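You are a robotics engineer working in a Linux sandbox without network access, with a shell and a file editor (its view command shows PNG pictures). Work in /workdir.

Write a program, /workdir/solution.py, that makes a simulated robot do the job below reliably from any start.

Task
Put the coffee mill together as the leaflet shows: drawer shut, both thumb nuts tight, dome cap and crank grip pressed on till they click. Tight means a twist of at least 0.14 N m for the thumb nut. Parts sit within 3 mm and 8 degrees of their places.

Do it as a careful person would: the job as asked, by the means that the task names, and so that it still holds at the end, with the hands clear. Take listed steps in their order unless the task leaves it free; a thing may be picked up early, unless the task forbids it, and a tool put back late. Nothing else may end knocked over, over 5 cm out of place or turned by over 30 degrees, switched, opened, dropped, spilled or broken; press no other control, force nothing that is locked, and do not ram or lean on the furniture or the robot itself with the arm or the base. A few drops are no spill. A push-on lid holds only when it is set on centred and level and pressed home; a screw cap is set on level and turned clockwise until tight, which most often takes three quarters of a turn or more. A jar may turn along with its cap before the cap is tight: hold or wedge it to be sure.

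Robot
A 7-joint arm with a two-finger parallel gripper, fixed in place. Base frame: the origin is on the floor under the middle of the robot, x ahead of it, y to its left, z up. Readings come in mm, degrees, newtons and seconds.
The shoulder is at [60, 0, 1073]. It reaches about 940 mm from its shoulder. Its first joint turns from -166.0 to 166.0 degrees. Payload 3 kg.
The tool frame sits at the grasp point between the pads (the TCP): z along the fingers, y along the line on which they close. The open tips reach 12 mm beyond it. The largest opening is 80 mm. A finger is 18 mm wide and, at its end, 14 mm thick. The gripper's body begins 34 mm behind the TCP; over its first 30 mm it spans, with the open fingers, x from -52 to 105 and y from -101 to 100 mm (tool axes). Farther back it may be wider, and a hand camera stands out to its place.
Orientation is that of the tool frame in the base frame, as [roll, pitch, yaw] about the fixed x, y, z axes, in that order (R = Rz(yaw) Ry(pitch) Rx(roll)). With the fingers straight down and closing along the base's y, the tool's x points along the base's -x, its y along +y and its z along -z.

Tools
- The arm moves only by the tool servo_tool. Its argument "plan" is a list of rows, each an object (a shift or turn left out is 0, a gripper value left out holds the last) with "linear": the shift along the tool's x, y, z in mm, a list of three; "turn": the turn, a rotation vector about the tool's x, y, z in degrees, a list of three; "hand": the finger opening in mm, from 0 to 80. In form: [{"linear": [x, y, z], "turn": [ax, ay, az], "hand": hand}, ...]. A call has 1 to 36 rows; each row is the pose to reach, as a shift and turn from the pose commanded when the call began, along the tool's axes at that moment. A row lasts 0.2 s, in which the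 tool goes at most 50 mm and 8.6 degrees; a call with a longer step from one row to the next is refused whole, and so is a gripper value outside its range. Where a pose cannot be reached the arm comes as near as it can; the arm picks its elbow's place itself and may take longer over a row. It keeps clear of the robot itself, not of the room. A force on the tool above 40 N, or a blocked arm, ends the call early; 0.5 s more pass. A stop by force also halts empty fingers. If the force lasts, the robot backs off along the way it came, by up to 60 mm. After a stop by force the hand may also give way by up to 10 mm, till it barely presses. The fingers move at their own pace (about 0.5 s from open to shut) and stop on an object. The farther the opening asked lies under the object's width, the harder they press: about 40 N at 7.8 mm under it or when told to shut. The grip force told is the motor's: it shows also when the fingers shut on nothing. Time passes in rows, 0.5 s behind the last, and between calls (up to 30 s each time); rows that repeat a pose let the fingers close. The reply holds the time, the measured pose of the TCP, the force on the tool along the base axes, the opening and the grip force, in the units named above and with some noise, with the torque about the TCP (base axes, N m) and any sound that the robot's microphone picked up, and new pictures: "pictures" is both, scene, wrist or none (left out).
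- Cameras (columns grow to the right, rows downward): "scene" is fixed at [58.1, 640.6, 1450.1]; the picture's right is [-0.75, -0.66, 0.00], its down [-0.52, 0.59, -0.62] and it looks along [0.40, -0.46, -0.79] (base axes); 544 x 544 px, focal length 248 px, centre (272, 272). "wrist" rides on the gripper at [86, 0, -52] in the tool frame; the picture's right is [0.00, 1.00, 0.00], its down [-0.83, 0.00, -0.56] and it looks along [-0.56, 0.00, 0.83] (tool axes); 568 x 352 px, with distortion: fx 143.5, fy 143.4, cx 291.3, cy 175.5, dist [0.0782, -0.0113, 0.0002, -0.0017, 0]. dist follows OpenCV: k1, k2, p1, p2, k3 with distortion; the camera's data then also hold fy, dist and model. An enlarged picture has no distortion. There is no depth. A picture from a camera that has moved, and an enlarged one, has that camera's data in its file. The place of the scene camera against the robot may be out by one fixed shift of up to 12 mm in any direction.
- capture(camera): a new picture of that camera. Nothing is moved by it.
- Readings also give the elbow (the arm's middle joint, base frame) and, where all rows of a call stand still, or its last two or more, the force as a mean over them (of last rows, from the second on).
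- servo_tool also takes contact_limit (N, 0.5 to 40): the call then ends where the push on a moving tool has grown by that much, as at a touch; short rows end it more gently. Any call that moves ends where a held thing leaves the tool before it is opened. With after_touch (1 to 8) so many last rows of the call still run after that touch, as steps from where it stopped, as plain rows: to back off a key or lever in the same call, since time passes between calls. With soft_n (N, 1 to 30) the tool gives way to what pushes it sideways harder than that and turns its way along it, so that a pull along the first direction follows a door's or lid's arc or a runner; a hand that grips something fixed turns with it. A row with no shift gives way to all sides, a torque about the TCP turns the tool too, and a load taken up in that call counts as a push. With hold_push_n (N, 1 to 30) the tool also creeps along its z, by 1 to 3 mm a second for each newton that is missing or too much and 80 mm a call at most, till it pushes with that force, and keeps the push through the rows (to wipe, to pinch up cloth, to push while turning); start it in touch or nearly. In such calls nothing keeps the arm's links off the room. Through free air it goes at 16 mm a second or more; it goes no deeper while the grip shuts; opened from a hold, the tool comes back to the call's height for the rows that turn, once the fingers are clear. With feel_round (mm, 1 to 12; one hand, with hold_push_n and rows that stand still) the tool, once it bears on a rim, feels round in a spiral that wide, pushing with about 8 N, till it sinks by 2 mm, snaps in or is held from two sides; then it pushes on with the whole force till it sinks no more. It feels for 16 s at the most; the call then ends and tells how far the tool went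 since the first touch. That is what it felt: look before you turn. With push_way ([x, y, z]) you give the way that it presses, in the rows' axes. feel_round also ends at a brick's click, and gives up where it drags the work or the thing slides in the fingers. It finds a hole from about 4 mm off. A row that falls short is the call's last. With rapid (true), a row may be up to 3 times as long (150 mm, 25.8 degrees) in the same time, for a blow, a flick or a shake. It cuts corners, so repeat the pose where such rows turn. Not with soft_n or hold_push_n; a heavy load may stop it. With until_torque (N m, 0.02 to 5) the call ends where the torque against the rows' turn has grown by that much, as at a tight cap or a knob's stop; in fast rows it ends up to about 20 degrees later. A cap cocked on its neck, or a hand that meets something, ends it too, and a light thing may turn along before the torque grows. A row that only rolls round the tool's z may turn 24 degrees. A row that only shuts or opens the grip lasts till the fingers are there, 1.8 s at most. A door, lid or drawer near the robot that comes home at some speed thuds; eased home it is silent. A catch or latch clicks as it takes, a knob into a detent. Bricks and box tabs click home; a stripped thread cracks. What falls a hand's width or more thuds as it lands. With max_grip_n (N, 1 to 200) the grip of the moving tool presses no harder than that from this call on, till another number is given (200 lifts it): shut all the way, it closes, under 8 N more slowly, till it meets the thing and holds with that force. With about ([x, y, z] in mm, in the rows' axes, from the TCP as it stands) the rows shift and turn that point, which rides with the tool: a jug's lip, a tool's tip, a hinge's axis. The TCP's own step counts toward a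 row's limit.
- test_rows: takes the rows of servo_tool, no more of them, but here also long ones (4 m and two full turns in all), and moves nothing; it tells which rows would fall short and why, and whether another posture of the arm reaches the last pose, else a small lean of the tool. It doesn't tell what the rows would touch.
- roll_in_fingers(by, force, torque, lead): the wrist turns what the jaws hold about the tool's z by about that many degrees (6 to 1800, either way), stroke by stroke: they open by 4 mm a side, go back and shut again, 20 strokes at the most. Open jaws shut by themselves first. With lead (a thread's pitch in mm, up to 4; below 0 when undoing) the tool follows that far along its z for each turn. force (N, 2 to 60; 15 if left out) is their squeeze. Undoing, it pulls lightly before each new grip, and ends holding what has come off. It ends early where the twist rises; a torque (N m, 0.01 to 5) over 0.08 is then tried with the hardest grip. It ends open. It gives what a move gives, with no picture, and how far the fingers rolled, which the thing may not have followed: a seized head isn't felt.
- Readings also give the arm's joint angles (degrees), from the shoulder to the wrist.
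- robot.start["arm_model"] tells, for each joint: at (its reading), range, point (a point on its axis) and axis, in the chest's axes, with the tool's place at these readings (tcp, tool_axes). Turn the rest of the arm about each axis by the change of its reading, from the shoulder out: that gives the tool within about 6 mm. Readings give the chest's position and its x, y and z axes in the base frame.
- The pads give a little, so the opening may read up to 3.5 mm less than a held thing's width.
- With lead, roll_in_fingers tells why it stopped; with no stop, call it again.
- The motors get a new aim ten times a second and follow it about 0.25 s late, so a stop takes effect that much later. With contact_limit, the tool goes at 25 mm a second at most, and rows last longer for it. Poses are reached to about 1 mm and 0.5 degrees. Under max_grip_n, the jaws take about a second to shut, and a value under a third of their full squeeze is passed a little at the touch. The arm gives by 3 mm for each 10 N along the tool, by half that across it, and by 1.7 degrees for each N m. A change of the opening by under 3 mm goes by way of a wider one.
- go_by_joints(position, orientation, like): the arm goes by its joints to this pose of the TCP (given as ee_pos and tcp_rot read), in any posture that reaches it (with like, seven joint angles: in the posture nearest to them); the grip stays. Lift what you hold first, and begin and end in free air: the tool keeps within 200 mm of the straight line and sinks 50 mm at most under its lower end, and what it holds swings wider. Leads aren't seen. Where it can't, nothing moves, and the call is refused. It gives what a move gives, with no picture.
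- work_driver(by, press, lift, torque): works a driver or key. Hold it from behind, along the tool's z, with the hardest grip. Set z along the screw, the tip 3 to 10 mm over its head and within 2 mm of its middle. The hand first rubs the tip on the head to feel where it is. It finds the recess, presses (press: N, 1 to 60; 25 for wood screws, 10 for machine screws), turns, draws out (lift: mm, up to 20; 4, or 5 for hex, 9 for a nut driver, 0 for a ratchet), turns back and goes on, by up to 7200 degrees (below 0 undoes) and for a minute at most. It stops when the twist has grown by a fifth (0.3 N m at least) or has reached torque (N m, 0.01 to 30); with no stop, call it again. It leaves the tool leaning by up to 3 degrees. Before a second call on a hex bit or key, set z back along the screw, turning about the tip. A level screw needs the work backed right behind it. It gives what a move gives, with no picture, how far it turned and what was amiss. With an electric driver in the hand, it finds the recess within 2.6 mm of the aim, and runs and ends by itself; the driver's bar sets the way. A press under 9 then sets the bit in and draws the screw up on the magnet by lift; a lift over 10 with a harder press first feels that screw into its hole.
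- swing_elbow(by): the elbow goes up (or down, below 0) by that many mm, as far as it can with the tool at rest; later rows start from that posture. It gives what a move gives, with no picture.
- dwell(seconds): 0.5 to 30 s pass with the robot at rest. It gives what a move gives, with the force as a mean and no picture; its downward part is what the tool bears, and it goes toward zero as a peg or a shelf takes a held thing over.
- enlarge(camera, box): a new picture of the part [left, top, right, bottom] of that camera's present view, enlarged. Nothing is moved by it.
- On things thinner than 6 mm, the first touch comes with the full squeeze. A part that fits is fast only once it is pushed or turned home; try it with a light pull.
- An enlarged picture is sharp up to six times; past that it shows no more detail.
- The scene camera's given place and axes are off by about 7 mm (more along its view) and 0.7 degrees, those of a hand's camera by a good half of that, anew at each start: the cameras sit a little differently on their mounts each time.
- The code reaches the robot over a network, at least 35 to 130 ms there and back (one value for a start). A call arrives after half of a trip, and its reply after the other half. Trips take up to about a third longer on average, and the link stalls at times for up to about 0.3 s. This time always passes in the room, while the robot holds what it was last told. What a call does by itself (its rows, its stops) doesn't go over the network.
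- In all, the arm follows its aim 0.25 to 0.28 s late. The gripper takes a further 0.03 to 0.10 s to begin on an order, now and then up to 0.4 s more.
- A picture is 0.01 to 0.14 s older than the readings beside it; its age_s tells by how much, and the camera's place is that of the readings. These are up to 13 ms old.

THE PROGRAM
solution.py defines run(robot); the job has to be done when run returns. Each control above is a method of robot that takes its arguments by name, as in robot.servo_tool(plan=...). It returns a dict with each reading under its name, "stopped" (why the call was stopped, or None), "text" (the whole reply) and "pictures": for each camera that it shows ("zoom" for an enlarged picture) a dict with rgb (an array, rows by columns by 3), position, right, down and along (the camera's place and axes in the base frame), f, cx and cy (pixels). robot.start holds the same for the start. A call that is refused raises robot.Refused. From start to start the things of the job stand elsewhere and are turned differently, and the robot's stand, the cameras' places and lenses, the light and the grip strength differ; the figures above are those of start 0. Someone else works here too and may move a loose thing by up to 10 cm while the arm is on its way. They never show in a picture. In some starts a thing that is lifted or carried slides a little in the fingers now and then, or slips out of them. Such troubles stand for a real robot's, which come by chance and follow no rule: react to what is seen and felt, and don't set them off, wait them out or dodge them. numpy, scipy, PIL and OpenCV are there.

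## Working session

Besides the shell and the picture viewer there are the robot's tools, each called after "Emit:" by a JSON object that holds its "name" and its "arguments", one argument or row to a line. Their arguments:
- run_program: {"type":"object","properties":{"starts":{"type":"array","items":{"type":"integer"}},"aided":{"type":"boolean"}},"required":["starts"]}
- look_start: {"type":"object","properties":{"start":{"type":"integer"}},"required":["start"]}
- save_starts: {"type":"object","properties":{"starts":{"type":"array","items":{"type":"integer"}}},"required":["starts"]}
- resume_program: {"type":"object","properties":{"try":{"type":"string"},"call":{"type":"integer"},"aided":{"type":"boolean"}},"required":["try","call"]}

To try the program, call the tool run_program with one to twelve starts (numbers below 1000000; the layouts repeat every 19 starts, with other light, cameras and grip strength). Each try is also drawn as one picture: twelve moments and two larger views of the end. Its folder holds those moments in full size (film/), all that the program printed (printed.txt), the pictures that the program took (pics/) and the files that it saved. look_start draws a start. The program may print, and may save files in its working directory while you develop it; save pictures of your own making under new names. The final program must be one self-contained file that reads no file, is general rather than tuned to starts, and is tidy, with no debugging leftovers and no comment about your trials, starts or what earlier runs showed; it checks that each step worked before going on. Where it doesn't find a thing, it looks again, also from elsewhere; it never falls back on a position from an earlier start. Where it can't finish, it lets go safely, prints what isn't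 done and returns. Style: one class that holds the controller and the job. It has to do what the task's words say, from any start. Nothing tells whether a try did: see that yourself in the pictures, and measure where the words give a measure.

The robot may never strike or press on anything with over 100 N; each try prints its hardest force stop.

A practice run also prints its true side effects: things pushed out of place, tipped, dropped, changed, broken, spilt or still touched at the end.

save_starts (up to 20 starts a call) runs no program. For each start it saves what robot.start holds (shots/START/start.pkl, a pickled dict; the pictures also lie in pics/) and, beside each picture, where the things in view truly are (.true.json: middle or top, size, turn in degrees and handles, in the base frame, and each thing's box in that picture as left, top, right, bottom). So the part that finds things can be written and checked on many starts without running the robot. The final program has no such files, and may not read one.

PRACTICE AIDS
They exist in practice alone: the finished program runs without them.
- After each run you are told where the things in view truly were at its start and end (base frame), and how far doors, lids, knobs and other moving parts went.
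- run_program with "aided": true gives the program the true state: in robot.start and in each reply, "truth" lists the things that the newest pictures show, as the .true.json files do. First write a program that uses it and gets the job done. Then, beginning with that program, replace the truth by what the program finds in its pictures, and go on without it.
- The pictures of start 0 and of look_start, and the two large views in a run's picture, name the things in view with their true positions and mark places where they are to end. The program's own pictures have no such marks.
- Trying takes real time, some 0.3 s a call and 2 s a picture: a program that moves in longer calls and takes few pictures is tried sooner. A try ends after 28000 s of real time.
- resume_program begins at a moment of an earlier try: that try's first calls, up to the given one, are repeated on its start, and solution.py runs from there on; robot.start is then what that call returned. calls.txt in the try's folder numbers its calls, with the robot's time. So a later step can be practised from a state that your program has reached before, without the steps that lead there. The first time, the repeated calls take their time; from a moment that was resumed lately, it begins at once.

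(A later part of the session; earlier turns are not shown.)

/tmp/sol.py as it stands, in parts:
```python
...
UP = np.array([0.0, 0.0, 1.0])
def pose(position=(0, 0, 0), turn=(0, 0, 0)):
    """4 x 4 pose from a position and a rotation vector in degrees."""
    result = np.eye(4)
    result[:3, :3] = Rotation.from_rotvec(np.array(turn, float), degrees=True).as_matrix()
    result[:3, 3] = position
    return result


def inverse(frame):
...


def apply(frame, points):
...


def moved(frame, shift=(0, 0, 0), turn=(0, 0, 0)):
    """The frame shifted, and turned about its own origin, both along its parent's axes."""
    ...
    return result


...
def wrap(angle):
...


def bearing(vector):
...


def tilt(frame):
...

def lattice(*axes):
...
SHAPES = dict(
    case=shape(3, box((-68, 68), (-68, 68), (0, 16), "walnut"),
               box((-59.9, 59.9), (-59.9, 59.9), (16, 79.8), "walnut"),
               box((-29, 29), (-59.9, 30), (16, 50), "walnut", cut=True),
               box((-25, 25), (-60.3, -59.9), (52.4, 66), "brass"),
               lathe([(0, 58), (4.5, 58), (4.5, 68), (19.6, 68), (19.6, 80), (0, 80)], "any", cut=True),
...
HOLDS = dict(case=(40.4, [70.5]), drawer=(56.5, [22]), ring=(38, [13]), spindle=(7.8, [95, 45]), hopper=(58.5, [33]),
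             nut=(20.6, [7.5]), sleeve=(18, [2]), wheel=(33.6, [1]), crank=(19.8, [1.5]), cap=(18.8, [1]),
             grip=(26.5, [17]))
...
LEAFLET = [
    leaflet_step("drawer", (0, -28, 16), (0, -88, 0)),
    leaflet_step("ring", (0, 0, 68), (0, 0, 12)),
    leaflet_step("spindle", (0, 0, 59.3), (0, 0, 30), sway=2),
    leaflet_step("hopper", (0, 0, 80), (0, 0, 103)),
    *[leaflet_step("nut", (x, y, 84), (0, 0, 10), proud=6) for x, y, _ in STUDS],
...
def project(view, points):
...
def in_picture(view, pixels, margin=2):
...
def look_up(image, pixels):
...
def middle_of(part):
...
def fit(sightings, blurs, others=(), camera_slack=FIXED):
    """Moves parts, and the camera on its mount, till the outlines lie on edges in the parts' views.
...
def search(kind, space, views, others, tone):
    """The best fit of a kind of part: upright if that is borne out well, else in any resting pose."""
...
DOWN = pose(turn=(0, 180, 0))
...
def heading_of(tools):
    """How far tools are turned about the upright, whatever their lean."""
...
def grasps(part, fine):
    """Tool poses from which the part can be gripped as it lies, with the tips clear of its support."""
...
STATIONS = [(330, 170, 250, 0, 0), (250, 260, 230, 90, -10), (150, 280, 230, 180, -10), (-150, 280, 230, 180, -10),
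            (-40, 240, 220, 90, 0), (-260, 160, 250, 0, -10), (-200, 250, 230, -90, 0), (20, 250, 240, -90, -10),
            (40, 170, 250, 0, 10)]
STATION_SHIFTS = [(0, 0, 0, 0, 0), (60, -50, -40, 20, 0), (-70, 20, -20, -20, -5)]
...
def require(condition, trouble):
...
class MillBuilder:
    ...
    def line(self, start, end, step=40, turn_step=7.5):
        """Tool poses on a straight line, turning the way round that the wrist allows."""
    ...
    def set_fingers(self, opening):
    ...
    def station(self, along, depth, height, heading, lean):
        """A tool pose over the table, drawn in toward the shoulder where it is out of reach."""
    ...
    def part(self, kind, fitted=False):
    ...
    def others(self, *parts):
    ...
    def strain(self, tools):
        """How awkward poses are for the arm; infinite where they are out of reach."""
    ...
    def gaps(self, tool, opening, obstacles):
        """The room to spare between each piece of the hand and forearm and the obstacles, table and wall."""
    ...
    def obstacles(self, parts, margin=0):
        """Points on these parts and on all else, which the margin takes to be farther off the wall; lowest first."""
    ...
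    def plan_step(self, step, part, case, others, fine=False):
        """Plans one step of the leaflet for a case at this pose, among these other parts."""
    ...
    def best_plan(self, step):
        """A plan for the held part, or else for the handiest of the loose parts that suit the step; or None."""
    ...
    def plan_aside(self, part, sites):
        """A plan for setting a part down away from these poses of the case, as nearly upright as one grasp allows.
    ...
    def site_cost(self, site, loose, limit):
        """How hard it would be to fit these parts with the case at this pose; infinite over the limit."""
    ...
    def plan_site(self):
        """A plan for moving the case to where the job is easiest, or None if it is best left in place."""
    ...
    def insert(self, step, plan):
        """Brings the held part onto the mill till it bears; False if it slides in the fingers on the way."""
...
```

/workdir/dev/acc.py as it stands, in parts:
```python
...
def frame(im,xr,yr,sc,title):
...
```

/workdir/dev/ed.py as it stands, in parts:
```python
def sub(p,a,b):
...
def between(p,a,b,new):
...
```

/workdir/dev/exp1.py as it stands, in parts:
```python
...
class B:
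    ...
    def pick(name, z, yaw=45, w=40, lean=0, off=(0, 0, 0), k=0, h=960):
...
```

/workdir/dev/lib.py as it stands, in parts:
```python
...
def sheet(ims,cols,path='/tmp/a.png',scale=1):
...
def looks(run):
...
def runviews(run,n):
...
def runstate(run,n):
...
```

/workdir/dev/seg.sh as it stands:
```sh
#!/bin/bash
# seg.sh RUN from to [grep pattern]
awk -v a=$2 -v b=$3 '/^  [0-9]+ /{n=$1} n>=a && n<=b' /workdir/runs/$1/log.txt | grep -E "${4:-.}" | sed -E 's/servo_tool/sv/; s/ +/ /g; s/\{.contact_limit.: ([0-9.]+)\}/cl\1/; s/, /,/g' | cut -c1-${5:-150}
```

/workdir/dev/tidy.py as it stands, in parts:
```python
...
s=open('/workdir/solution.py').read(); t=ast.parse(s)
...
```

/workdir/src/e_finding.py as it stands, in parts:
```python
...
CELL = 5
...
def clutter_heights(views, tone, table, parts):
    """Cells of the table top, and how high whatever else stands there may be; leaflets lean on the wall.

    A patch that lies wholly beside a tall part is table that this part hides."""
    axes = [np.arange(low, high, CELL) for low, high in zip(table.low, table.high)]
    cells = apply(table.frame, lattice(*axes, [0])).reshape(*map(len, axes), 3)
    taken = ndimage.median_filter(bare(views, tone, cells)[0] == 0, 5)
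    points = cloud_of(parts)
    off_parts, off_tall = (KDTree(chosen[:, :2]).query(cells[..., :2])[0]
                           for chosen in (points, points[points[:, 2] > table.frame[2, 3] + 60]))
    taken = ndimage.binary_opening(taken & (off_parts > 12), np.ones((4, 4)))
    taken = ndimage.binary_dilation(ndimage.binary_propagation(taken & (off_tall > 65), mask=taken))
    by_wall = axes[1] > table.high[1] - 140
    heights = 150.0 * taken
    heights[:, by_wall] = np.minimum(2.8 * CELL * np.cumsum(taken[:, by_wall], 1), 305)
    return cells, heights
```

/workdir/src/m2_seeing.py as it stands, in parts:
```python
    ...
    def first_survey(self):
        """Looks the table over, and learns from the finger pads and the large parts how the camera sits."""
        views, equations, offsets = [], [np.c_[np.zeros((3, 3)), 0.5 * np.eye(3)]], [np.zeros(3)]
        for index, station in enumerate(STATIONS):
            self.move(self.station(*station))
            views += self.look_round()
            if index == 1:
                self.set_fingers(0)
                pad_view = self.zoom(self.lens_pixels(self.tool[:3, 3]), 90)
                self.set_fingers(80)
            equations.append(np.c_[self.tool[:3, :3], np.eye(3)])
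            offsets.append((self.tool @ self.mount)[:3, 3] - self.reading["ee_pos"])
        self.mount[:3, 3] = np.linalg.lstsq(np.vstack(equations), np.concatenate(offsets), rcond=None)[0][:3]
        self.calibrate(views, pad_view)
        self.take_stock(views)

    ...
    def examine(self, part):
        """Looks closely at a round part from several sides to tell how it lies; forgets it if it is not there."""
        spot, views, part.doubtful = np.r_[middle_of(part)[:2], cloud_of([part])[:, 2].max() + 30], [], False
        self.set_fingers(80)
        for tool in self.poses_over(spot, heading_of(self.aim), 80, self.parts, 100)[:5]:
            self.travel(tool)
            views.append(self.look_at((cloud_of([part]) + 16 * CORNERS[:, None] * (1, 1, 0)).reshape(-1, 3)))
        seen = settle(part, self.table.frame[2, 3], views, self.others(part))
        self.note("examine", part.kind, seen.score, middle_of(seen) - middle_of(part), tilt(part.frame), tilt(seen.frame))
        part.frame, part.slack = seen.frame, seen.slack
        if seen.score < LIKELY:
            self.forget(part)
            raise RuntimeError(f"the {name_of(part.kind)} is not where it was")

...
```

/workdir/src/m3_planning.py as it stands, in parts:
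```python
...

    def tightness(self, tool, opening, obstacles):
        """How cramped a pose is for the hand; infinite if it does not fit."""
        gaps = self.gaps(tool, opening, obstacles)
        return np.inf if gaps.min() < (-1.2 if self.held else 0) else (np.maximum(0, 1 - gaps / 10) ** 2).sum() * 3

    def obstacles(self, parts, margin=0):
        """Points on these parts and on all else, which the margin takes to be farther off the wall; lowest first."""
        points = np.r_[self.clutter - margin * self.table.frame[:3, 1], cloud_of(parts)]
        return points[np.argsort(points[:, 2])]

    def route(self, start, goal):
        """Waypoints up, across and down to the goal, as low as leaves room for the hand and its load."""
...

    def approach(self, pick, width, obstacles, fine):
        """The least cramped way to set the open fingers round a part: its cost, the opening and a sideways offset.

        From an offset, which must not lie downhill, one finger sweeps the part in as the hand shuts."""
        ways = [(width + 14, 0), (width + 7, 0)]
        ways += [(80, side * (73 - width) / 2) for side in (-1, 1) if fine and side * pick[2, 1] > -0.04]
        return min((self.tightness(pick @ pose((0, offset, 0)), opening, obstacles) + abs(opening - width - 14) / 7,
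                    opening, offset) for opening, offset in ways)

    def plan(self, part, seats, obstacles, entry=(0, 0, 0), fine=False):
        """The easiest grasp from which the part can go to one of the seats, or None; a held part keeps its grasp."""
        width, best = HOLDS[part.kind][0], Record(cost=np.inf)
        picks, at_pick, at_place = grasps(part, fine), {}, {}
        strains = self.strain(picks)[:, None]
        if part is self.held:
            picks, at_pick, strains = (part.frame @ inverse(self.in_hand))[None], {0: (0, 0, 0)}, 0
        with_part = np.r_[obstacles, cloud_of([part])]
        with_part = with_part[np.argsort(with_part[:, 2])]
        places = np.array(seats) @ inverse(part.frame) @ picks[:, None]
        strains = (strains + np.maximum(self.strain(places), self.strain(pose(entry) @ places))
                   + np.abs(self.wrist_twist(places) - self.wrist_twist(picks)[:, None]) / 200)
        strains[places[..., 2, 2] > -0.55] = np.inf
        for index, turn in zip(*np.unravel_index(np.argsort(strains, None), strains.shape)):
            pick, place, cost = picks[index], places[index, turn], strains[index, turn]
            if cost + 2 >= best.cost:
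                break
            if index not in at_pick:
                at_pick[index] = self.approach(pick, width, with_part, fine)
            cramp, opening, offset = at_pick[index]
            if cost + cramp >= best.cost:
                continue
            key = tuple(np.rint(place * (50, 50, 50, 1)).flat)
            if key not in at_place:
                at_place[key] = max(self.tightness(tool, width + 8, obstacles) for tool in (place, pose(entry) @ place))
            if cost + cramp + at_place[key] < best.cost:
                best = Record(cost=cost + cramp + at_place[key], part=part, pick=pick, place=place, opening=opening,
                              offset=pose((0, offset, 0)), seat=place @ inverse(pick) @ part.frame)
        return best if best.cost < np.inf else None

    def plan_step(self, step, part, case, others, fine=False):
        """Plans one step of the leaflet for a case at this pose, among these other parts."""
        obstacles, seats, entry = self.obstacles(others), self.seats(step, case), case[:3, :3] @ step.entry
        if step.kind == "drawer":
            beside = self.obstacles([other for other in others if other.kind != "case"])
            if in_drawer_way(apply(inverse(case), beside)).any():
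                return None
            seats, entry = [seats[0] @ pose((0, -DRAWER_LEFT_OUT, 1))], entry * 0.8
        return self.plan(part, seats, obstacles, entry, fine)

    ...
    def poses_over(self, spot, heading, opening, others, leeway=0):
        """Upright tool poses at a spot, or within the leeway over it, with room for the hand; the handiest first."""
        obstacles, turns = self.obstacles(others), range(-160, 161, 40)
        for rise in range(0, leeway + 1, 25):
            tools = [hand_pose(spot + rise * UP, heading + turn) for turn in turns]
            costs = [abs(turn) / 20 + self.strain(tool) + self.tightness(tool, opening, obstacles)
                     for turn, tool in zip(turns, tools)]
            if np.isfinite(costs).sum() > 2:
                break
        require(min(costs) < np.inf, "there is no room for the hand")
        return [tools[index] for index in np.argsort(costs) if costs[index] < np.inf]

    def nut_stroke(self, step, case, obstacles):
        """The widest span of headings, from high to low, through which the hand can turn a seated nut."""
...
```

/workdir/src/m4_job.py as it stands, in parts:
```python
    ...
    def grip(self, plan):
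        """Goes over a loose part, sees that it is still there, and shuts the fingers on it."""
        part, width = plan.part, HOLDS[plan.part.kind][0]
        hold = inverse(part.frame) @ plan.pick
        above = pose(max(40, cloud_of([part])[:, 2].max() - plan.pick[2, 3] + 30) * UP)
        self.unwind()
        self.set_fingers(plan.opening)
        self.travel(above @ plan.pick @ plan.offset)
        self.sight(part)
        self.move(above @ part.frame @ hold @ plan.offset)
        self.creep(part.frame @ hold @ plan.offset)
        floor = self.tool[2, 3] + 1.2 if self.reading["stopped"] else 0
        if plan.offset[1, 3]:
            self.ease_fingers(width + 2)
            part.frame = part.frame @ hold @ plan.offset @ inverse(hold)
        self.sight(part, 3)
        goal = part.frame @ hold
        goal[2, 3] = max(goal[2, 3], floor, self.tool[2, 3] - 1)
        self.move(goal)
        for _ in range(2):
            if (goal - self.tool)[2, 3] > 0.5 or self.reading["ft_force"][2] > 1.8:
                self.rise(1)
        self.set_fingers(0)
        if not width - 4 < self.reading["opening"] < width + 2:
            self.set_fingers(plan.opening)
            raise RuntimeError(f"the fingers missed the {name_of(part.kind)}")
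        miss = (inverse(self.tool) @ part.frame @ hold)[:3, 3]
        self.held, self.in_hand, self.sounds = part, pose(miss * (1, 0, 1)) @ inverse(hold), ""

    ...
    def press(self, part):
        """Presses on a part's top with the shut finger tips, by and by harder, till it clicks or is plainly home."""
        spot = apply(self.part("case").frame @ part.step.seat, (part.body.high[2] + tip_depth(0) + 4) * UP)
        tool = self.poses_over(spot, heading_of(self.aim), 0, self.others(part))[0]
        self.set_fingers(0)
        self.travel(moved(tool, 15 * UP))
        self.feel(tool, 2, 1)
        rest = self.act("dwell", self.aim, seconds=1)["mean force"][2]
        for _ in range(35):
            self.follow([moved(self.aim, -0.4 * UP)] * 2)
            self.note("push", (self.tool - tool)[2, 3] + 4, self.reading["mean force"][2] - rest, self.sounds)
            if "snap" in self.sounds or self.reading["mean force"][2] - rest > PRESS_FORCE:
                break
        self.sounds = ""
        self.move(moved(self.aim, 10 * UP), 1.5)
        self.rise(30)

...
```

View /tmp/a.png

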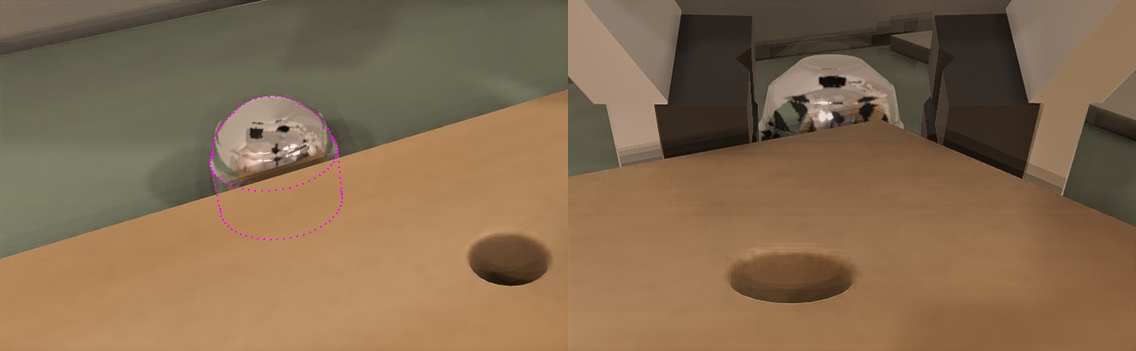

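```bash
cd /workdir && export OMP_NUM_THREADS=1 OPENBLAS_NUM_THREADS=1; for r in 037_start217 035_start103; do grep -o "('block', [^)]*)" runs/$r/log.txt; done; cat > dev/cap8.py <<'E'
import sys,re; sys.path.insert(0,'/workdir/dev')
from top import *
def capstate(r,kind='cap'):
    n=int(re.findall(r'STATE (\d+) '+kind,open(f'/workdir/runs/{r}/log.txt').read())[0]); return runstate(r,n)
if __name__=='__main__':
  for r in sys.argv[1:]:
    b=capstate(r); p=b.part('cap'); T=inverse(b.table.frame); c=apply(T,middle_of(p)); C=apply(T,b.clutter)-c*(1,1,0); C=C[(C[:,0]>0)&(C[:,0]<150)]
    print(r,'wall',b.table.high[1]-c[1],'leaflet x',C[:,0].min(),'foot y',C[:,1].min(),'block',apply(T@b.part('block').frame,[[85,60,0],[-85,60,0],[85,-60,0],[-85,-60,0]])[:,:2].ravel()-np.tile(c[:2],4))
    print([(z,round(C[np.abs(C[:,2]-z)<6,1].min())) for z in (10,50,100,150,200,250)])
    ob=b.obstacles(b.others(p)); picks=grasps(p,True); picks=picks[np.isfinite(b.strain(picks))]; res=[]
    for pk in picks:
        for op,off in ((25.8,0),(80,27.1),(80,-27.1)):
            t=pk@pose((0,off,0)); g=b.gaps(t,op,ob)
            if g.min()>-9 and off: g=np.min([g]+[b.gaps(t,o,ob) for o in (21,40,60)],0)
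            res.append((g.min(),g.argmin(),(g<0).sum(),round(wrap(heading_of(T@pk))),round(np.degrees(np.arcsin(pk[2,0]))),off,round((T@pk)[2,3],1)))
    res.sort(key=lambda x:(-round(x[0],1),x[2]))
    for x in res[:8]: print(np.round(x,1))
E
python3 dev/cap8.py 040_start407 > /tmp/o1 & python3 dev/cap8.py 037_start217 > /tmp/o2; wait; cat /tmp/o1 /tmp/o2
```

```text
('block', [398.0, 573.0, 747.0], -41.0, 0)
('block', [402.0, 574.0, 747.0], -42.0, 0)
040_start407 wall 74.79512993717515 leaflet x 81.9478787546996 foot y -42.35118976866204 block [-123.17 -133.77   46.81 -131.42 -124.83  -13.78   45.16  -11.43]
[(10, -42), (50, -27), (100, -12), (150, 8), (200, 23), (250, 43)]
[ -0.5   1.    2.   75.  -18.   27.1  15.3]
[ -0.6   0.    4.  -90.   42.  -27.1  16.2]
[ -1.1   9.    2.   75.  -24.   27.1  15.8]
[ -1.2   9.    1.   80.  -24.   27.1  15.8]
[ -1.3   0.    2.  -95.   36.  -27.1  16.3]
[  -1.5    0.     1.  -125.    36.     0.    16.3]
[  -1.5    0.     1.  -125.    36.     0.    16.3]
[  -1.5    0.     1.  -120.    36.     0.    16.3]
037_start217 wall 74.02619204023176 leaflet x 82.08272225390053 foot y -43.12012766560542 block [  45.48  -11.56 -124.5   -13.72   47.   -131.56 -122.98 -133.71]
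[(10, -43), (50, -28), (100, -13), (150, 7), (200, 22), (250, 42)]
[  1.3   2.    0.  -90.   42.  -27.1  16.5]
[  0.4   1.    0.   80.  -24.   27.1  16.1]
[ -0.4   8.    2.  -95.   42.  -27.1  16.5]
[ -0.6   0.    4.  -90.   42.  -27.1  16.5]
[  -1.5    0.     1.  -125.    36.     0.    16.5]
[  -1.5    0.     1.  -120.    36.     0.    16.5]
[  -1.5    0.     1.  -120.    36.     0.    16.5]
[  -1.5    0.     1.  -115.    36.     0.    16.5]
```

```bash
cd /workdir && export OMP_NUM_THREADS=1 OPENBLAS_NUM_THREADS=1; cat > /tmp/t.py <<'E'
import sys,os; sys.path.insert(0,'/workdir/dev')
from cap8 import *
R=sorted((os.path.basename(os.path.dirname(f)) for f in glob.glob('/workdir/runs/0[234][05789]_*/log.txt') if f[14:17] in('027','029','035','037','038','040')),key=lambda r:(int(r[9:])%19,r))
for r in R[int(sys.argv[1])::2]:
    seen=set()
    for n,kind in re.findall(r'STATE (\d+) (\w+)',open(f'/workdir/runs/{r}/log.txt').read()):
        if kind in('stock','drawer'): continue
        b=runstate(r,n); vars(b).setdefault('shunned',[]); step=next((s for s in LEAFLET if s.kind==kind and not any(p.step is s for p in b.parts)),None)
        if not step or id(step) in seen or not b.part(kind) or b.held: continue
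        seen.add(id(step))
        if not any(b.plan_step(step,p,b.part('case').frame,b.others(p)) for p in b.parts if p.kind==kind and not p.step):
            pl=b.best_plan(step); print(int(r[9:])%19,r,n,kind,pl and (round(pl.cost),float(pl.offset[1,3].round())),flush=True)
E
python3 /tmp/t.py 0 > /tmp/o1 2>&1 & python3 /tmp/t.py 1 > /tmp/o2 2>&1; wait; sort -n /tmp/o1 /tmp/o2 | tee /tmp/fine.txt
```

```text
0 040_start399 936 cap None
1 038_start400 496 spindle None
3 040_start402 794 sleeve (14, 0.0)
4 037_start213 528 nut None
4 038_start403 234 spindle None
6 035_start101 1249 wheel (11, 0.0)
6 035_start120 762 wheel (12, 0.0)
6 037_start310 878 wheel (12, 0.0)
7 035_start102 823 cap (7, 0.0)
7 035_start121 884 cap (6, 0.0)
7 038_start406 972 cap (6, 0.0)
8 029_start27 732 crank (14, -27.0)
8 029_start27 760 cap (14, -27.0)
8 035_start103 829 crank (14, -27.0)
8 035_start103 858 cap (13, -27.0)
8 037_start217 1764 crank (14, 27.0)
8 037_start217 1943 cap (14, -27.0)
8 040_start407 867 crank (14, -27.0)
8 040_start407 896 cap (13, -27.0)
12 038_start411 356 spindle None
12 040_start411 964 cap None
13 037_start317 1173 cap None
13 037_start317 653 nut None
13 040_start412 999 cap None
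15 038_start414 1392 cap None
15 038_start414 256 spindle None
15 040_start414 336 spindle None
16 035_start111 104 ring (3, 0.0)
```

```bash
cd /workdir && export OMP_NUM_THREADS=1 OPENBLAS_NUM_THREADS=1; cat > /tmp/e.py <<'E'
import sys; sys.path.insert(0,'/workdir/dev')
from ed import *
between('src/m3_planning.py','    def tightness','    def obstacles','''    def tightness(self, tool, opening, obstacles, lenient=False):
        """How cramped a pose is for the hand; infinite if it does not fit. Leniency gives up a little of the gaps."""
        gaps = self.gaps(tool, opening, obstacles)
        if gaps.min() < (-1.2 if self.held or lenient else 0):
            return np.inf
        return 3 * (np.maximum(0, 1 - gaps / 10) ** 2 + np.maximum(0, -gaps)).sum()

''')
between('src/m3_planning.py','    def approach','    def plan(','''    def approach(self, pick, width, obstacles, with_part, fine):
        """The least cramped way to set the open fingers round a part: its cost, the opening and a sideways offset.

        From an offset, which must not lie downhill, one finger sweeps the part in as the hand shuts."""
        ways = [(self.tightness(pick, width + spare, with_part, fine) + (14 - spare) / 7, width + spare, 0)
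                for spare in (14, 7)]
        for offset in [side * (73 - width) / 2 for side in (-1, 1) if fine and side * pick[2, 1] > -0.04]:
            tool = pick @ pose((0, offset, 0))
            cramps = [self.tightness(tool, 80, with_part, True)]
            if cramps[0] < np.inf:
                cramps += [self.tightness(tool, opening, obstacles, True) for opening in np.arange(width, 70, 14)]
            ways.append((max(cramps) + (66 - width) / 7, 80, offset))
        return min(ways)

''')
sub('src/m3_planning.py','self.approach(pick, width, with_part, fine)','self.approach(pick, width, obstacles, with_part, fine)')
sub('src/m4_job.py','''            self.set_fingers(plan.opening)
            raise''','''            self.set_fingers(max(width, self.reading["opening"]) + 7)
            raise''')
E
python3 /tmp/e.py; cat > /tmp/t.py <<'E'
import sys,os; sys.path.insert(0,'/workdir/dev')
from cap8 import *
for l in [l.split() for l in open('/tmp/fine.txt') if 'None' not in l][int(sys.argv[1])::2]:
    b=runstate(l[1],l[2]); vars(b).setdefault('shunned',[]); step=next(s for s in LEAFLET if s.kind==l[3]); t0=time.time(); pl=b.best_plan(step); T=inverse(b.table.frame); print(*l[:4],f'{time.time()-t0:.0f}s',end=' ')
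    if pl:
        w=HOLDS[l[3]][0]; ob=b.obstacles(b.others(pl.part)); g=np.min([b.gaps(pl.pick@pl.offset,o,ob) for o in np.linspace(w,pl.opening,6)],0)
        print(round(pl.cost),'off',pl.offset[1,3].round(),'head',round(wrap(heading_of(T@pl.pick))),'pitch',round(np.degrees(np.arcsin(pl.pick[2,0]))),'x',(inverse(pl.pick)@pl.part.frame@[0,0,6,1])[[0,2]].round(1),'gaps',g[:6].min().round(1),g[6:].min().round(1),g[6:].argmin())
    else: print(None)
E
python3 /tmp/t.py 0 > /tmp/o1 2>&1 & python3 /tmp/t.py 1 > /tmp/o2 2>&1; wait; sort -n /tmp/o1 /tmp/o2
```

```text
3 040_start402 794 sleeve 2s 14 off 0.0 head -92 pitch 36 x [-8.1 11.2] gaps 18.5 7.4 2
6 035_start101 1249 wheel 2s 11 off 0.0 head 89 pitch -24 x [ 1.4 12.9] gaps 19.6 1.1 3
6 035_start120 762 wheel 2s 12 off 0.0 head 91 pitch -24 x [ 1.4 12.9] gaps 19.4 1.0 3
6 037_start310 878 wheel 2s 12 off 0.0 head 89 pitch -24 x [ 1.4 12.9] gaps 19.6 1.0 3
7 035_start102 823 cap 6s 7 off 0.0 head 83 pitch -6 x [4.8 7.5] gaps 0.9 6.7 1
7 035_start121 884 cap 6s 6 off 0.0 head 83 pitch -6 x [4.8 7.5] gaps 0.4 9.7 0
7 038_start406 972 cap 6s 6 off 0.0 head 85 pitch -6 x [4.8 7.5] gaps 1.7 7.8 1
8 029_start27 732 crank 32s 14 off -27.0 head 97 pitch 12 x [-2.4 11.5] gaps 19.5 6.6 1
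8 029_start27 760 cap 9s 29 off 27.0 head 80 pitch -24 x [7.7 7.4] gaps 0.5 -0.2 5
8 035_start103 829 crank 28s 14 off -27.0 head 97 pitch 12 x [-2.4 11.5] gaps 20.4 7.0 5
8 035_start103 858 cap 10s 24 off 27.0 head 78 pitch -24 x [7.7 7.4] gaps -0.4 0.1 3
8 037_start217 1764 crank 14s 14 off 27.0 head -128 pitch 0 x [ 4. 10.] gaps 22.6 0.5 5
8 037_start217 1943 cap 10s 25 off 27.0 head 80 pitch -24 x [7.7 7.4] gaps 0.4 0.4 3
8 040_start407 867 crank 28s 14 off -27.0 head 97 pitch 12 x [-2.4 11.5] gaps 18.2 5.9 1
8 040_start407 896 cap 10s 22 off 27.0 head 75 pitch -18 x [6.7 7.7] gaps -0.5 -0.2 5
16 035_start111 104 ring 4s 3 off 0.0 head 60 pitch -6 x [-1.6 22.7] gaps 33.6 4.3 5
```

```bash
cd /workdir && export OMP_NUM_THREADS=1 OPENBLAS_NUM_THREADS=1; cat > /tmp/t.py <<'E'
import sys,os; sys.path.insert(0,'/workdir/dev')
from cap8 import *
if sys.argv[1]=='0':
  for r in ('026_start8','029_start27','035_start103','037_start217','040_start407'):
    b=capstate(r); p=b.part('cap'); T=inverse(b.table.frame); c=apply(T,middle_of(p)); C=apply(T,b.clutter)-c*(1,1,0); C=C[(C[:,0]>0)&(C[:,0]<150)]
    print(r,'wall %.1f leaflet x %.1f foot %.1f block %.1f'%(b.table.high[1]-c[1],C[:,0].min(),C[:,1].min(),abs(apply(inverse(b.part('block').frame),middle_of(p))[1])-60))
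for dw,dx,dy,db in [(0,-5,0,0),(-3,0,0,0),(0,0,-5,0),(0,0,0,.8),(0,-5,-5,0),(-3,-5,-5,.8)][int(sys.argv[1])::2]:
    b=capstate('040_start407'); R=b.table.frame[:3,:3]; b.table.high=b.table.high+(0,dw); b.clutter=b.clutter+R@(dx,dy,0); k=b.part('block'); k.frame=moved(k.frame,R@(0,db,0))
    pl=b.best_plan(LEAFLET[-2]); T=inverse(b.table.frame); print((dw,dx,dy,db),pl and (round(pl.cost),pl.offset[1,3].round(),round(wrap(heading_of(T@pl.pick))),round(np.degrees(np.arcsin(pl.pick[2,0])))))
E
python3 /tmp/t.py 0 > /tmp/o1 2>&1 & python3 /tmp/t.py 1 > /tmp/o2 2>&1; wait; cat /tmp/o1 /tmp/o2; python3 - <<'E'
import sys,os; sys.path.insert(0,'/workdir/dev')
from cap8 import *
ims=[]
for n in (958,1360):
    b=runstate('040_start407',n); T=inverse(b.table.frame); ims.append(top(b)); C=apply(T,b.clutter); C=C[(C[:,0]>-60)&(C[:,0]<100)]; print(C.min(0))
v=looks('040_start407')[1364].view; tool=v.told@inverse(b.mount); print(T@tool,b.gaps(tool,80,b.obstacles(b.parts)).round())
sheet(ims,2,scale=.8)
E
```

```text
026_start8 wall 74.8 leaflet x 83.0 foot -42.4 block 12.4
029_start27 wall 74.1 leaflet x 78.9 foot -43.1 block 12.2
035_start103 wall 73.8 leaflet x 83.2 foot -43.4 block 12.1
037_start217 wall 74.0 leaflet x 82.1 foot -43.1 block 12.1
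040_start407 wall 74.8 leaflet x 81.9 foot -42.4 block 12.1
(0, -5, 0, 0) (32, np.float64(27.0), 75, -24)
(0, 0, -5, 0) (29, np.float64(27.0), 75, -24)
(0, -5, -5, 0) (33, np.float64(27.0), 75, -24)
(-3, 0, 0, 0) (22, np.float64(27.0), 75, -18)
(0, 0, 0, 0.8) (29, np.float64(27.0), 80, -24)
(-3, -5, -5, 0.8) None
[ 15.   727.14   2.  ]
[ 10.   727.14   0.  ]
[[  0.12  -0.99  -0.    27.01]
 [ -0.99  -0.12   0.   732.08]
 [ -0.     0.    -1.   150.59]
 [  0.     0.     0.     1.  ]] [68. 23. 69. 26. 76. 28. 19. 18.  8. 94. 79. 11. 28. 28. 28. 28. 28. 28.]
```

```bash
cd /workdir && export OMP_NUM_THREADS=1 OPENBLAS_NUM_THREADS=1; python3 - <<'E'
import sys,os; sys.path.insert(0,'/workdir/dev')
from cap8 import *
L=looks('040_start407'); S=[(n,t['centre'][:2]) for n,d in L.items() for t in d.truth if t['name']=='leaflet' and 'centre' in t]; print(S[-7:])
print([t for t in L[1364].truth if t['name']=='leaflet'])
b=runstate('040_start407',1360); T=inverse(b.table.frame); print(apply(T,[[712,394,888],[718,401,889],[722,403,890],[570,571,748]]))
for l in open('runs/040_start407/log.txt'):
    m=re.match(r'\s+(\d+) (\w+) .*?\[(.*?)\] F \[(.*?)\]',l)
    if m and int(m[1])>890:
        F=np.array(eval(m[4])); p=apply(T,eval(m[3]))
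        if norm(F)>2.4 or 'HEARD' in l or (p[1]>715 and p[0]>-40 and p[2]<200): print(m[1],m[2],p.round(),F,l[l.index(' q '):][:60].strip())
E
```

```text
[(886, [712.0, 394.0]), (887, [712.0, 394.0]), (895, [712.0, 394.0]), (896, [712.0, 394.0]), (963, [712.0, 394.0]), (1364, [718.0, 401.0]), (1560, [722.0, 403.0])]
[{'name': 'leaflet', 'centre': [718.0, 401.0, 889.0], 'size': [420.0, 115.0, 296.0], 'yaw': -46.0, 'tilt': 1, 'foot_top_z': [740.0, 1038.0]}]
[[224.86 782.06 147.82]
 [224.15 791.25 148.82]
 [225.57 795.5  149.82]
 [ -0.71 806.81   7.82]]
1363 servo_tool [ 27. 732. 150.] [-0.7  0.  -0.1] q 35 37 14 93 -11 51 1
1365 servo_tool [ 27. 732. 151.] [-0.5 -0.8  0.1] q 35 37 14 93 -11 51 1
1366 servo_tool [ 27. 732. 181.] [-0.1  0.2 -0.5] q 34 35 14 93 -10 54 0
1367 servo_tool [ 27. 732. 181.] [ 0.2  0.6 -0.1] q 34 35 14 93 -10 54 0
1559 servo_tool [425. 734. 147.] [ 0.1 -0.8  0.3] q 16 60 -1 52 1 68 -36
1561 servo_tool [425. 734. 147.] [-0.4 -0.4  0.2] q 16 60 -1 52 1 68 -36
1562 servo_tool [425. 735. 178.] [ 0.5 -0.4  0.6] q 16 58 0 50 0 72 -36
1563 servo_tool [425. 735. 177.] [ 0.5 -0.1 -0.7] q 16 58 0 50 0 72 -36
```

```bash
cd /workdir && export OMP_NUM_THREADS=1 OPENBLAS_NUM_THREADS=1; python3 - <<'E'
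import sys,os; sys.path.insert(0,'/workdir/dev')
from cap8 import *
b=runstate('040_start407',958); V=runviews('040_start407',958); ims=[]
z=np.arange(0,297,6); line=lambda x,a: apply(b.table.frame,np.c_[0*z+x,724.5+z*np.tan(np.radians(a)),z])
sc=[in_picture(v,project(v,line(15,20))).sum()*abs(apply(inverse(b.table.frame),v.frame[:3,3])[0]-15) for v in V]
for i in np.argsort(sc)[::-1][:4]:
    v=V[i]; im=v.rgb.copy()
    for a,c in ((20,(255,0,255)),(10,(0,0,255)),(0,(0,255,0))):
        for u in project(v,line(15,a)): cv2.circle(im,tuple(map(int,np.clip(u,-9,999))),1,c,-1)
    ims.append(im[::-1,::-1])
sheet(ims,2,scale=.9)
E
```

```text
(no output)
```

View /tmp/a.png

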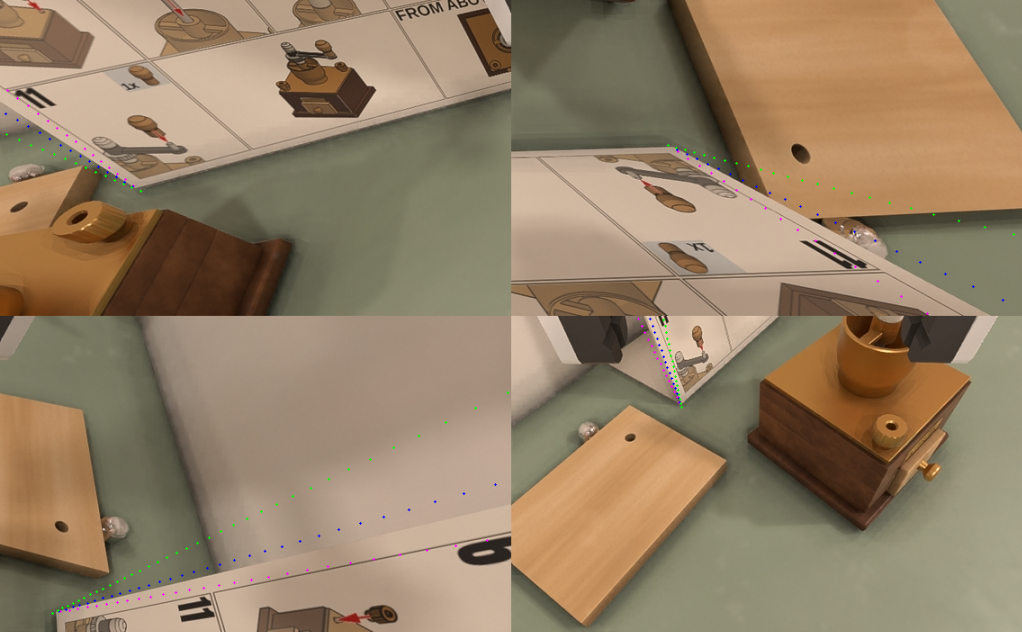

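```bash
cd /workdir && export OMP_NUM_THREADS=1 OPENBLAS_NUM_THREADS=1; cat > /tmp/t.py <<'E'
import sys,os; sys.path.insert(0,'/workdir/dev')
from cap8 import *
for r in sys.argv[1:]:
    n=min(int(re.findall(r'views_(\d+)',f)[0]) for f in glob.glob(f'/workdir/runs/{r}/views_*')); b=runstate(r,n); V=runviews(r,n); T=inverse(b.table.frame)
    t=next(t for d in looks(r).values() for t in d.truth if t['name']=='leaflet' and 'centre' in t); F=pose([*t['centre'][:2],740],t['yaw']*UP)
    z=np.arange(10,270,4.); G=[ndimage.gaussian_gradient_magnitude(v.rgb.astype(np.float32).mean(-1),1.5).clip(0,3) for v in V]; out=[]
    for side in (-1,1):
        P=lattice(np.arange(-5,5.1,.7)+side*t['size'][0]/2,np.arange(-5,8.1,.7)-t['size'][1]/2,np.arange(8,23,.3)); pts=apply(F,np.stack([P[:,:1]+0*z,P[:,1:2]+z*np.tan(np.radians(P[:,2:])),0*P[:,:1]+z],-1)); S=np.zeros(len(P))
        for v,g in zip(V,G):
            ok=in_picture(v,project(v,pts[len(P)//2]))
            if ok.sum()>3: S+=look_up(g,project(v,pts[:,ok])).sum(1)
        k=S.argmax(); foot=apply(T@F,[*P[k,:2],0]); C=apply(T,b.clutter); C=C[(abs(C[:,0]-foot[0]+side*40)<15)&(C[:,1]>b.table.high[1]-140)]
        out.append((P[k].round(1),round(S.max()/np.median(S),1),'wall',round(b.table.high[1]-foot[1]),'model foot',len(C) and round(C[:,1].min()-foot[1])))
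    print(r,t['size'],out,flush=True)
E
python3 /tmp/t.py 040_start407 040_start399 038_start406 > /tmp/o1 2>&1 & python3 /tmp/t.py 040_start402 040_start412 040_start411 > /tmp/o2 2>&1; wait; cat /tmp/o1 /tmp/o2 | sed -E 's/np.float64|array//g; s/ +/ /g'
```

```text
040_start407 [420.0, 115.0, 296.0] [(([-209.4, -57.6, 13.4]), (1.8), 'wall', 120, 'model foot', 3), (([209.2, -61.1, 14.3]), (1.6), 'wall', 123, 'model foot', 6)]
040_start399 [420.0, 115.0, 296.0] [(([-208.7, -56.9, 14. ]), (1.9), 'wall', 120, 'model foot', 3), (([209.2, -59.7, 12.8]), (2.0), 'wall', 115, 'model foot', 3)]
038_start406 [420.0, 115.0, 296.0] [(([-209.4, -58.3, 14. ]), (1.9), 'wall', 122, 'model foot', 5), (([208.5, -59. , 13.1]), (1.9), 'wall', 123, 'model foot', 6)]
Traceback (most recent call last):
 File "/tmp/t.py", line 4, in <module>
 n=min(int(re.findall(r'views_(\d+)',f)[0]) for f in glob.glob(f'/workdir/runs/{r}/views_*')); b=runstate(r,n); V=runviews(r,n); T=inverse(b.table.frame)
ValueError: min() iterable argument is empty
```

```bash
cd /workdir && export OMP_NUM_THREADS=1 OPENBLAS_NUM_THREADS=1; cat > dev/steep.py <<'E'
import sys,os; sys.path.insert(0,'/workdir/dev')
from cap8 import *
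def steepen(b):
    C=apply(inverse(b.table.frame),b.clutter); w=C[:,1]>b.table.high[1]-140; C[w,2]=np.minimum(C[w,2]*4/2.8,305); b.clutter=apply(b.table.frame,C)
if __name__=='__main__':
  R={}
  for f in sorted(glob.glob('/workdir/runs/0[23][579]_*/log.txt')):
    r=os.path.basename(os.path.dirname(f))
    if r[:3] in('027','029','035','037') and re.search(r'STATE \d+ grip',open(f).read()): R[int(r[9:])%19]=r
  for lay,r in (sorted(R.items())+[(8,'040_start407'),(8,'035_start103'),(6,'035_start120'),(1,'038_start400')])[int(sys.argv[1])::2]:
    seen=set(); out=[]
    for n,kind in re.findall(r'STATE (\d+) (\w+)',open(f'/workdir/runs/{r}/log.txt').read()):
        if kind in('stock',): continue
        b=runstate(r,n); vars(b).setdefault('shunned',[]); step=next((s for s in LEAFLET if s.kind==kind and not any(p.step is s for p in b.parts)),None)
        if not step or id(step) in seen or not b.part(kind) or b.held or tilt(b.part(kind).frame)>45: continue
        seen.add(id(step)); steepen(b)
        if kind=='drawer':
            pl=b.plan_site(); c=b.part('case'); out.append(('site',round(b.site_cost(pl.seat if pl else c.frame,b.others(c,*(pl.in_the_way if pl else [])),np.inf),0))); continue
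        pl=b.best_plan(step)
        if not pl or pl.cost>12 or pl.offset[1,3]: out.append((kind,pl and (round(pl.cost),float(pl.offset[1,3].round()))))
    print(lay,r,str(out).replace('np.float64',''),flush=True)
E
timeout 570 python3 dev/steep.py 0 > /tmp/o1 2>&1 & timeout 570 python3 dev/steep.py 1 > /tmp/o2 2>&1; wait; sort -n /tmp/o1 /tmp/o2
```

```text
0 037_start304 [('site', (87.0)), ('hopper', (15, 0.0))]
1 038_start400 [('site', (64.0)), ('hopper', (13, 0.0))]
2 029_start21 [('site', (83.0)), ('hopper', (14, 0.0))]
3 035_start117 [('site', (91.0)), ('hopper', (21, 0.0)), ('sleeve', (15, 0.0))]
4 037_start213 [('site', (71.0)), ('hopper', (15, 0.0))]
5 027_start5 [('site', (120.0)), ('hopper', (12, 0.0))]
6 035_start120 [('site', (133.0)), ('hopper', (15, 0.0)), ('nut', (24, 0.0))]
6 037_start310 [('site', (134.0)), ('hopper', (13, 0.0))]
7 035_start121 [('site', (143.0)), ('hopper', (13, 0.0))]
8 035_start103 [('site', (192.0)), ('crank', None), ('cap', (27, 27.0))]
8 037_start217 [('site', (194.0)), ('crank', None), ('cap', (37, -27.0))]
8 040_start407 [('site', (190.0)), ('crank', None), ('cap', (31, 27.0))]
9 037_start218 [('site', (76.0))]
10 037_start314 [('site', (97.0)), ('hopper', (25, 0.0))]
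11 037_start315 [('site', (106.0)), ('hopper', (13, 0.0))]
13 037_start317 [('site', (75.0)), ('hopper', (13, 0.0)), ('cap', None)]
14 037_start318 [('site', (88.0)), ('hopper', (12, 0.0))]
15 027_start15 [('site', (83.0)), ('hopper', (12, 0.0))]
16 037_start320 [('site', (84.0)), ('hopper', (16, 0.0))]
17 029_start17 [('site', (79.0)), ('hopper', (17, 0.0))]
18 037_start322 [('site', (81.0)), ('hopper', (13, 0.0))]
```

```bash
cd /workdir && export OMP_NUM_THREADS=1 OPENBLAS_NUM_THREADS=1; cat > /tmp/t.py <<'E'
import sys,os; sys.path.insert(0,'/workdir/dev')
from steep import *
for r in sys.argv[1:]:
    b=capstate(r,'crank'); steepen(b); p=b.part('crank'); T=inverse(b.table.frame)
    ob=b.obstacles(b.others()); picks=grasps(p,True); picks=picks[np.isfinite(b.strain(picks))&(np.abs(np.abs(wrap(heading_of(T@picks)))-90)<45)]; res=[]
    for pk in picks:
        for op,off in ((26.8,0),(80,26.6),(80,-26.6)):
            g=b.gaps(pk@pose((0,off,0)),op,ob); res.append((g.min(),g.argmin(),(g<0).sum(),round(wrap(heading_of(T@pk))),round(np.degrees(np.arcsin(pk[2,0]))),off,round((T@pk)[2,3],1)))
    res.sort(key=lambda x:(-round(x[0],1),x[2])); print(r,apply(T,p.frame[:3,3]),bearing((T@p.frame)[:3,0]))
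    for x in res[:3]+[x for x in res if not x[5]][:2]: print(np.round(x,1))
    try: pl=b.plan_aside(p,[b.part('case').frame]); print('aside',pl.cost,pl.offset[1,3],tilt(pl.pick@DOWN),apply(T,pl.seat[:3,3]))
    except RuntimeError as e: print(e)
E
python3 /tmp/t.py 040_start407 > /tmp/o1 2>&1 & python3 /tmp/t.py 037_start217 > /tmp/o2 2>&1; wait; cat /tmp/o1 /tmp/o2; dev/seg.sh 040_start407 867 895 "hold|short|sv 2[0-9]|sv 30" 130
```

```text
040_start407 [132.92 660.2    0.39] -8.256868507583524
[ -1.5   1.    1.   92.   12.  -26.6  15.6]
[ -1.5   1.    1.   92.   12.  -26.6  18.1]
[ -1.5   1.    2.   87.   12.  -26.6  18.1]
[ -4.   10.    3.  -88.  -12.    0.   15.6]
[ -4.   10.    3.  -88.  -12.    0.   18.1]
the hand cannot get at the crank
037_start217 [132.86 661.06   0.57] -8.324943296911242
[  2.    0.    0.  102.    0.  -26.6  14.1]
[  2.    0.    0.  102.   -6.  -26.6  15. ]
[  2.    0.    0.  102.    0.  -26.6  16.6]
[ -1.1   1.    1.  117.  -18.    0.   18.9]
[ -1.2   1.    1.  117.  -18.    0.   16.4]
aside 10.420006830420576 -26.6 6.001590921792705 [318.44 560.24   0.  ]
 hold 880 crank 0.55 [-0.14 0. 1.92] [-0.68 4.23 4.25] true-est [-0.18 -0.37 0.43] tilt 2 4.13
 hold 884 crank 0.56 [-0. 0.03 0.02] [ 0.02 -0. 0.04] true-est [ 0.23 -0.3 0.44] tilt 3 0.11
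 hold 886 crank 0.55 [-0.01 -0.01 0. ] [ 0. -0. 0.04] true-est [-0.12 -0.48 0.82] tilt 3 0.12
short crank -1.26 [0. 0. 0.]
```

```bash
cd /workdir && export OMP_NUM_THREADS=1 OPENBLAS_NUM_THREADS=1; cat > /tmp/t.py <<'E'
import sys,os; sys.path.insert(0,'/workdir/dev')
from steep import *
for r in sys.argv[1:]:
  for m in (3,6,9):
    b=capstate(r,'crank'); vars(b).setdefault('shunned',[]); steepen(b); b.clutter=b.clutter+m*b.table.frame[:3,1]; pl=b.best_plan(LEAFLET[-3]); T=inverse(b.table.frame)
    print(r,m,pl and (round(pl.cost),float(pl.offset[1,3].round()),round(wrap(heading_of(T@pl.pick))),round(np.degrees(np.arcsin(pl.pick[2,0]))),b.gaps(pl.pick@pl.offset,80,b.obstacles(b.others()))[6:13].round()),flush=True)
E
python3 /tmp/t.py 040_start407 029_start27 > /tmp/o1 2>&1 & python3 /tmp/t.py 037_start217 035_start103 > /tmp/o2 2>&1; wait; cat /tmp/o1 /tmp/o2
```

```text
040_start407 3 (24, -27.0, 97, 12, array([ 6.,  3., 13., 10., 22.,  5.,  1.]))
040_start407 6 (17, -27.0, 92, 12, array([20., 16., 11.,  3., 17., 12.,  2.]))
040_start407 9 (16, -27.0, 92, 12, array([20., 16., 14.,  3., 17., 14.,  5.]))
029_start27 3 (25, -27.0, 97, 12, array([ 7.,  3., 12., 10., 23.,  4., -0.]))
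029_start27 6 (17, -27.0, 92, 12, array([21., 16., 11.,  4., 18., 11.,  1.]))
029_start27 9 (16, -27.0, 92, 12, array([21., 16., 13.,  4., 18., 14.,  4.]))
037_start217 3 None
037_start217 6 None
037_start217 9 (13, 27.0, -118, 0, array([28., 26., 25.,  1., 20.,  7., 38.]))
035_start103 3 (25, -27.0, 97, 12, array([ 9.,  5., 11., 11., 24.,  4., -1.]))
035_start103 6 (17, -27.0, 92, 12, array([23., 18., 10.,  5., 19., 11.,  1.]))
035_start103 9 (16, -27.0, 92, 12, array([23., 18., 13.,  5., 19., 13.,  4.]))
```

```bash
cd /workdir && export OMP_NUM_THREADS=1 OPENBLAS_NUM_THREADS=1; cat > /tmp/e.py <<'E'
import sys; sys.path.insert(0,'/workdir/dev')
from ed import *
sub('src/e_finding.py','np.minimum(2.8 * CELL *','np.minimum(4 * CELL *')
sub('src/e_finding.py','leaflets lean on the wall.','leaflets lean back by the wall.')
sub('src/m3_planning.py','''among these other parts."""
        obstacles, seats, entry = self.obstacles(others), self.seats(step, case), case[:3, :3] @ step.entry''','''among these other parts."""
        obstacles, seats, entry = self.obstacles(others, -5 * fine), self.seats(step, case), case[:3, :3] @ step.entry''')
sub('src/m3_planning.py','''        require(min(costs) < np.inf, "there is no room for the hand")
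''','')
sub('src/m4_job.py','''        tool = self.poses_over(spot, heading_of(self.aim), 0, self.others(part))[0]
''','''        tool = next(iter(self.poses_over(spot, heading_of(self.aim), 0, self.others(part))), None)
        require(tool is not None, "there is no room for the hand over the mill")
''')
sub('src/m2_seeing.py','''        self.set_fingers(80)
        for tool in self.poses_over(spot, heading_of(self.aim), 80, self.parts, 100)[:5]:
''','''        tools = self.poses_over(spot, heading_of(self.aim), 80, self.parts, 100)
        if len(tools) < 2:
            return
        self.set_fingers(80)
        for tool in tools[:5]:
''')
sub('src/m2_seeing.py','"""Looks closely at a round part from several sides to tell how it lies; forgets it if it is not there."""','"""Where there is room, looks closely at a round part from several sides to tell how it lies."""')
E
python3 /tmp/e.py; python3 dev/build.py && python3 dev/tidy.py | head -4; cat > /tmp/t.py <<'E'
import sys,os; sys.path.insert(0,'/workdir/dev')
from steep import *
R={}
for f in sorted(glob.glob('/workdir/runs/0[234][05679]_*/log.txt')):
    r=os.path.basename(os.path.dirname(f))
    if r[:3] in('026','027','029','035','037') and re.search(r'STATE \d+ grip',open(f).read()): R[int(r[9:])%19]=r
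for lay,r in (sorted(R.items())+[(8,'040_start407')])[int(sys.argv[1])::2]:
    seen=set(); out=[]
    for n,kind in re.findall(r'STATE (\d+) (\w+)',open(f'/workdir/runs/{r}/log.txt').read()):
        if kind in('stock','drawer'): continue
        b=runstate(r,n); vars(b).setdefault('shunned',[]); step=next((s for s in LEAFLET if s.kind==kind and not any(p.step is s for p in b.parts)),None)
        if not step or id(step) in seen or not b.part(kind) or b.held or tilt(b.part(kind).frame)>45: continue
        seen.add(id(step)); steepen(b)
        try:
            if kind=='grip':
                S=[b.station(*s) for sh in STATION_SHIFTS for s in np.add(STATIONS,sh)]; ob=b.obstacles([]); out.append(('stations',round(min(b.gaps(s,80,ob).min() for s in S))))
                for a,c in zip(S,S[1:]): b.route(a,c)
                for k in (-1,-2): st=LEAFLET[k]; out.append(len(b.poses_over(apply(b.part('case').frame@st.seat,(SHAPES[st.kind].high[2]+16)*UP),0,0,b.parts)))
            if kind=='nut': out.append(('nut',len(b.nut_stroke(step,b.part('case').frame,b.obstacles(b.parts)))))
            pl=b.best_plan(step)
            if not pl: out.append((kind,None)); continue
            b.reading['opening']=pl.opening; b.route(b.aim,pose(40*UP)@pl.pick@pl.offset)
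            b.held,b.in_hand=pl.part,inverse(pl.pick)@pl.part.frame; b.reading['opening']=HOLDS[kind][0]; b.route(pose(25*UP)@pl.pick@pl.offset,pose((step.entry[2]+40)*UP)@pl.place)
        except RuntimeError as e: out.append((kind,str(e)))
    print(lay,r,out,flush=True)
E
timeout 570 python3 /tmp/t.py 0 > /tmp/o1 2>&1 & timeout 570 python3 /tmp/t.py 1 > /tmp/o2 2>&1; wait; sort -n /tmp/o1 /tmp/o2 | tr -d "'(),"
```

```text
1914 lines
unused def __init__
unused globals {'_'}
undefined set()
unused attrs set()
0 037_start304 [nut 19 nut 19 stations 26 7 7]
1 026_start1 [nut 19 nut 13 stations 26 7 7]
2 029_start21 [nut 19 nut 14 stations 27 8 8]
3 035_start117 [nut 17 nut 19 stations 28 grip no free way leads there]
4 037_start213 [nut 6 stations 19 8 7]
5 027_start5 [nut 19 nut 13 stations 20 8 7]
6 037_start310 [nut 18 nut 19 stations 17 7 7]
7 035_start121 [nut 19 nut 19 stations 26 7 7]
8 037_start217 [nut 19 nut 19 crank None stations 26 8 7]
8 040_start407 [nut 19 nut 19]
9 037_start218 [nut 19 nut 14 stations 22 7 8]
10 037_start314 [nut 19 nut 19 stations 26 8 7]
11 037_start315 [nut 19 nut 14 stations 27 7 8]
12 026_start12 [nut 19 nut 19 stations 26 8 7]
13 037_start317 [nut 16 cap None stations 28 8 8]
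14 037_start318 [nut 5 nut 18 stations 28 7 8]
15 027_start15 [nut 19 nut 18 stations 26 8 8]
16 037_start320 [nut 9 nut 19 stations 28 8 8]
17 029_start17 [nut 0 nut 19 stations 22 8 7]
18 037_start322 [nut 7 nut 19 stations 22 8 8]
```

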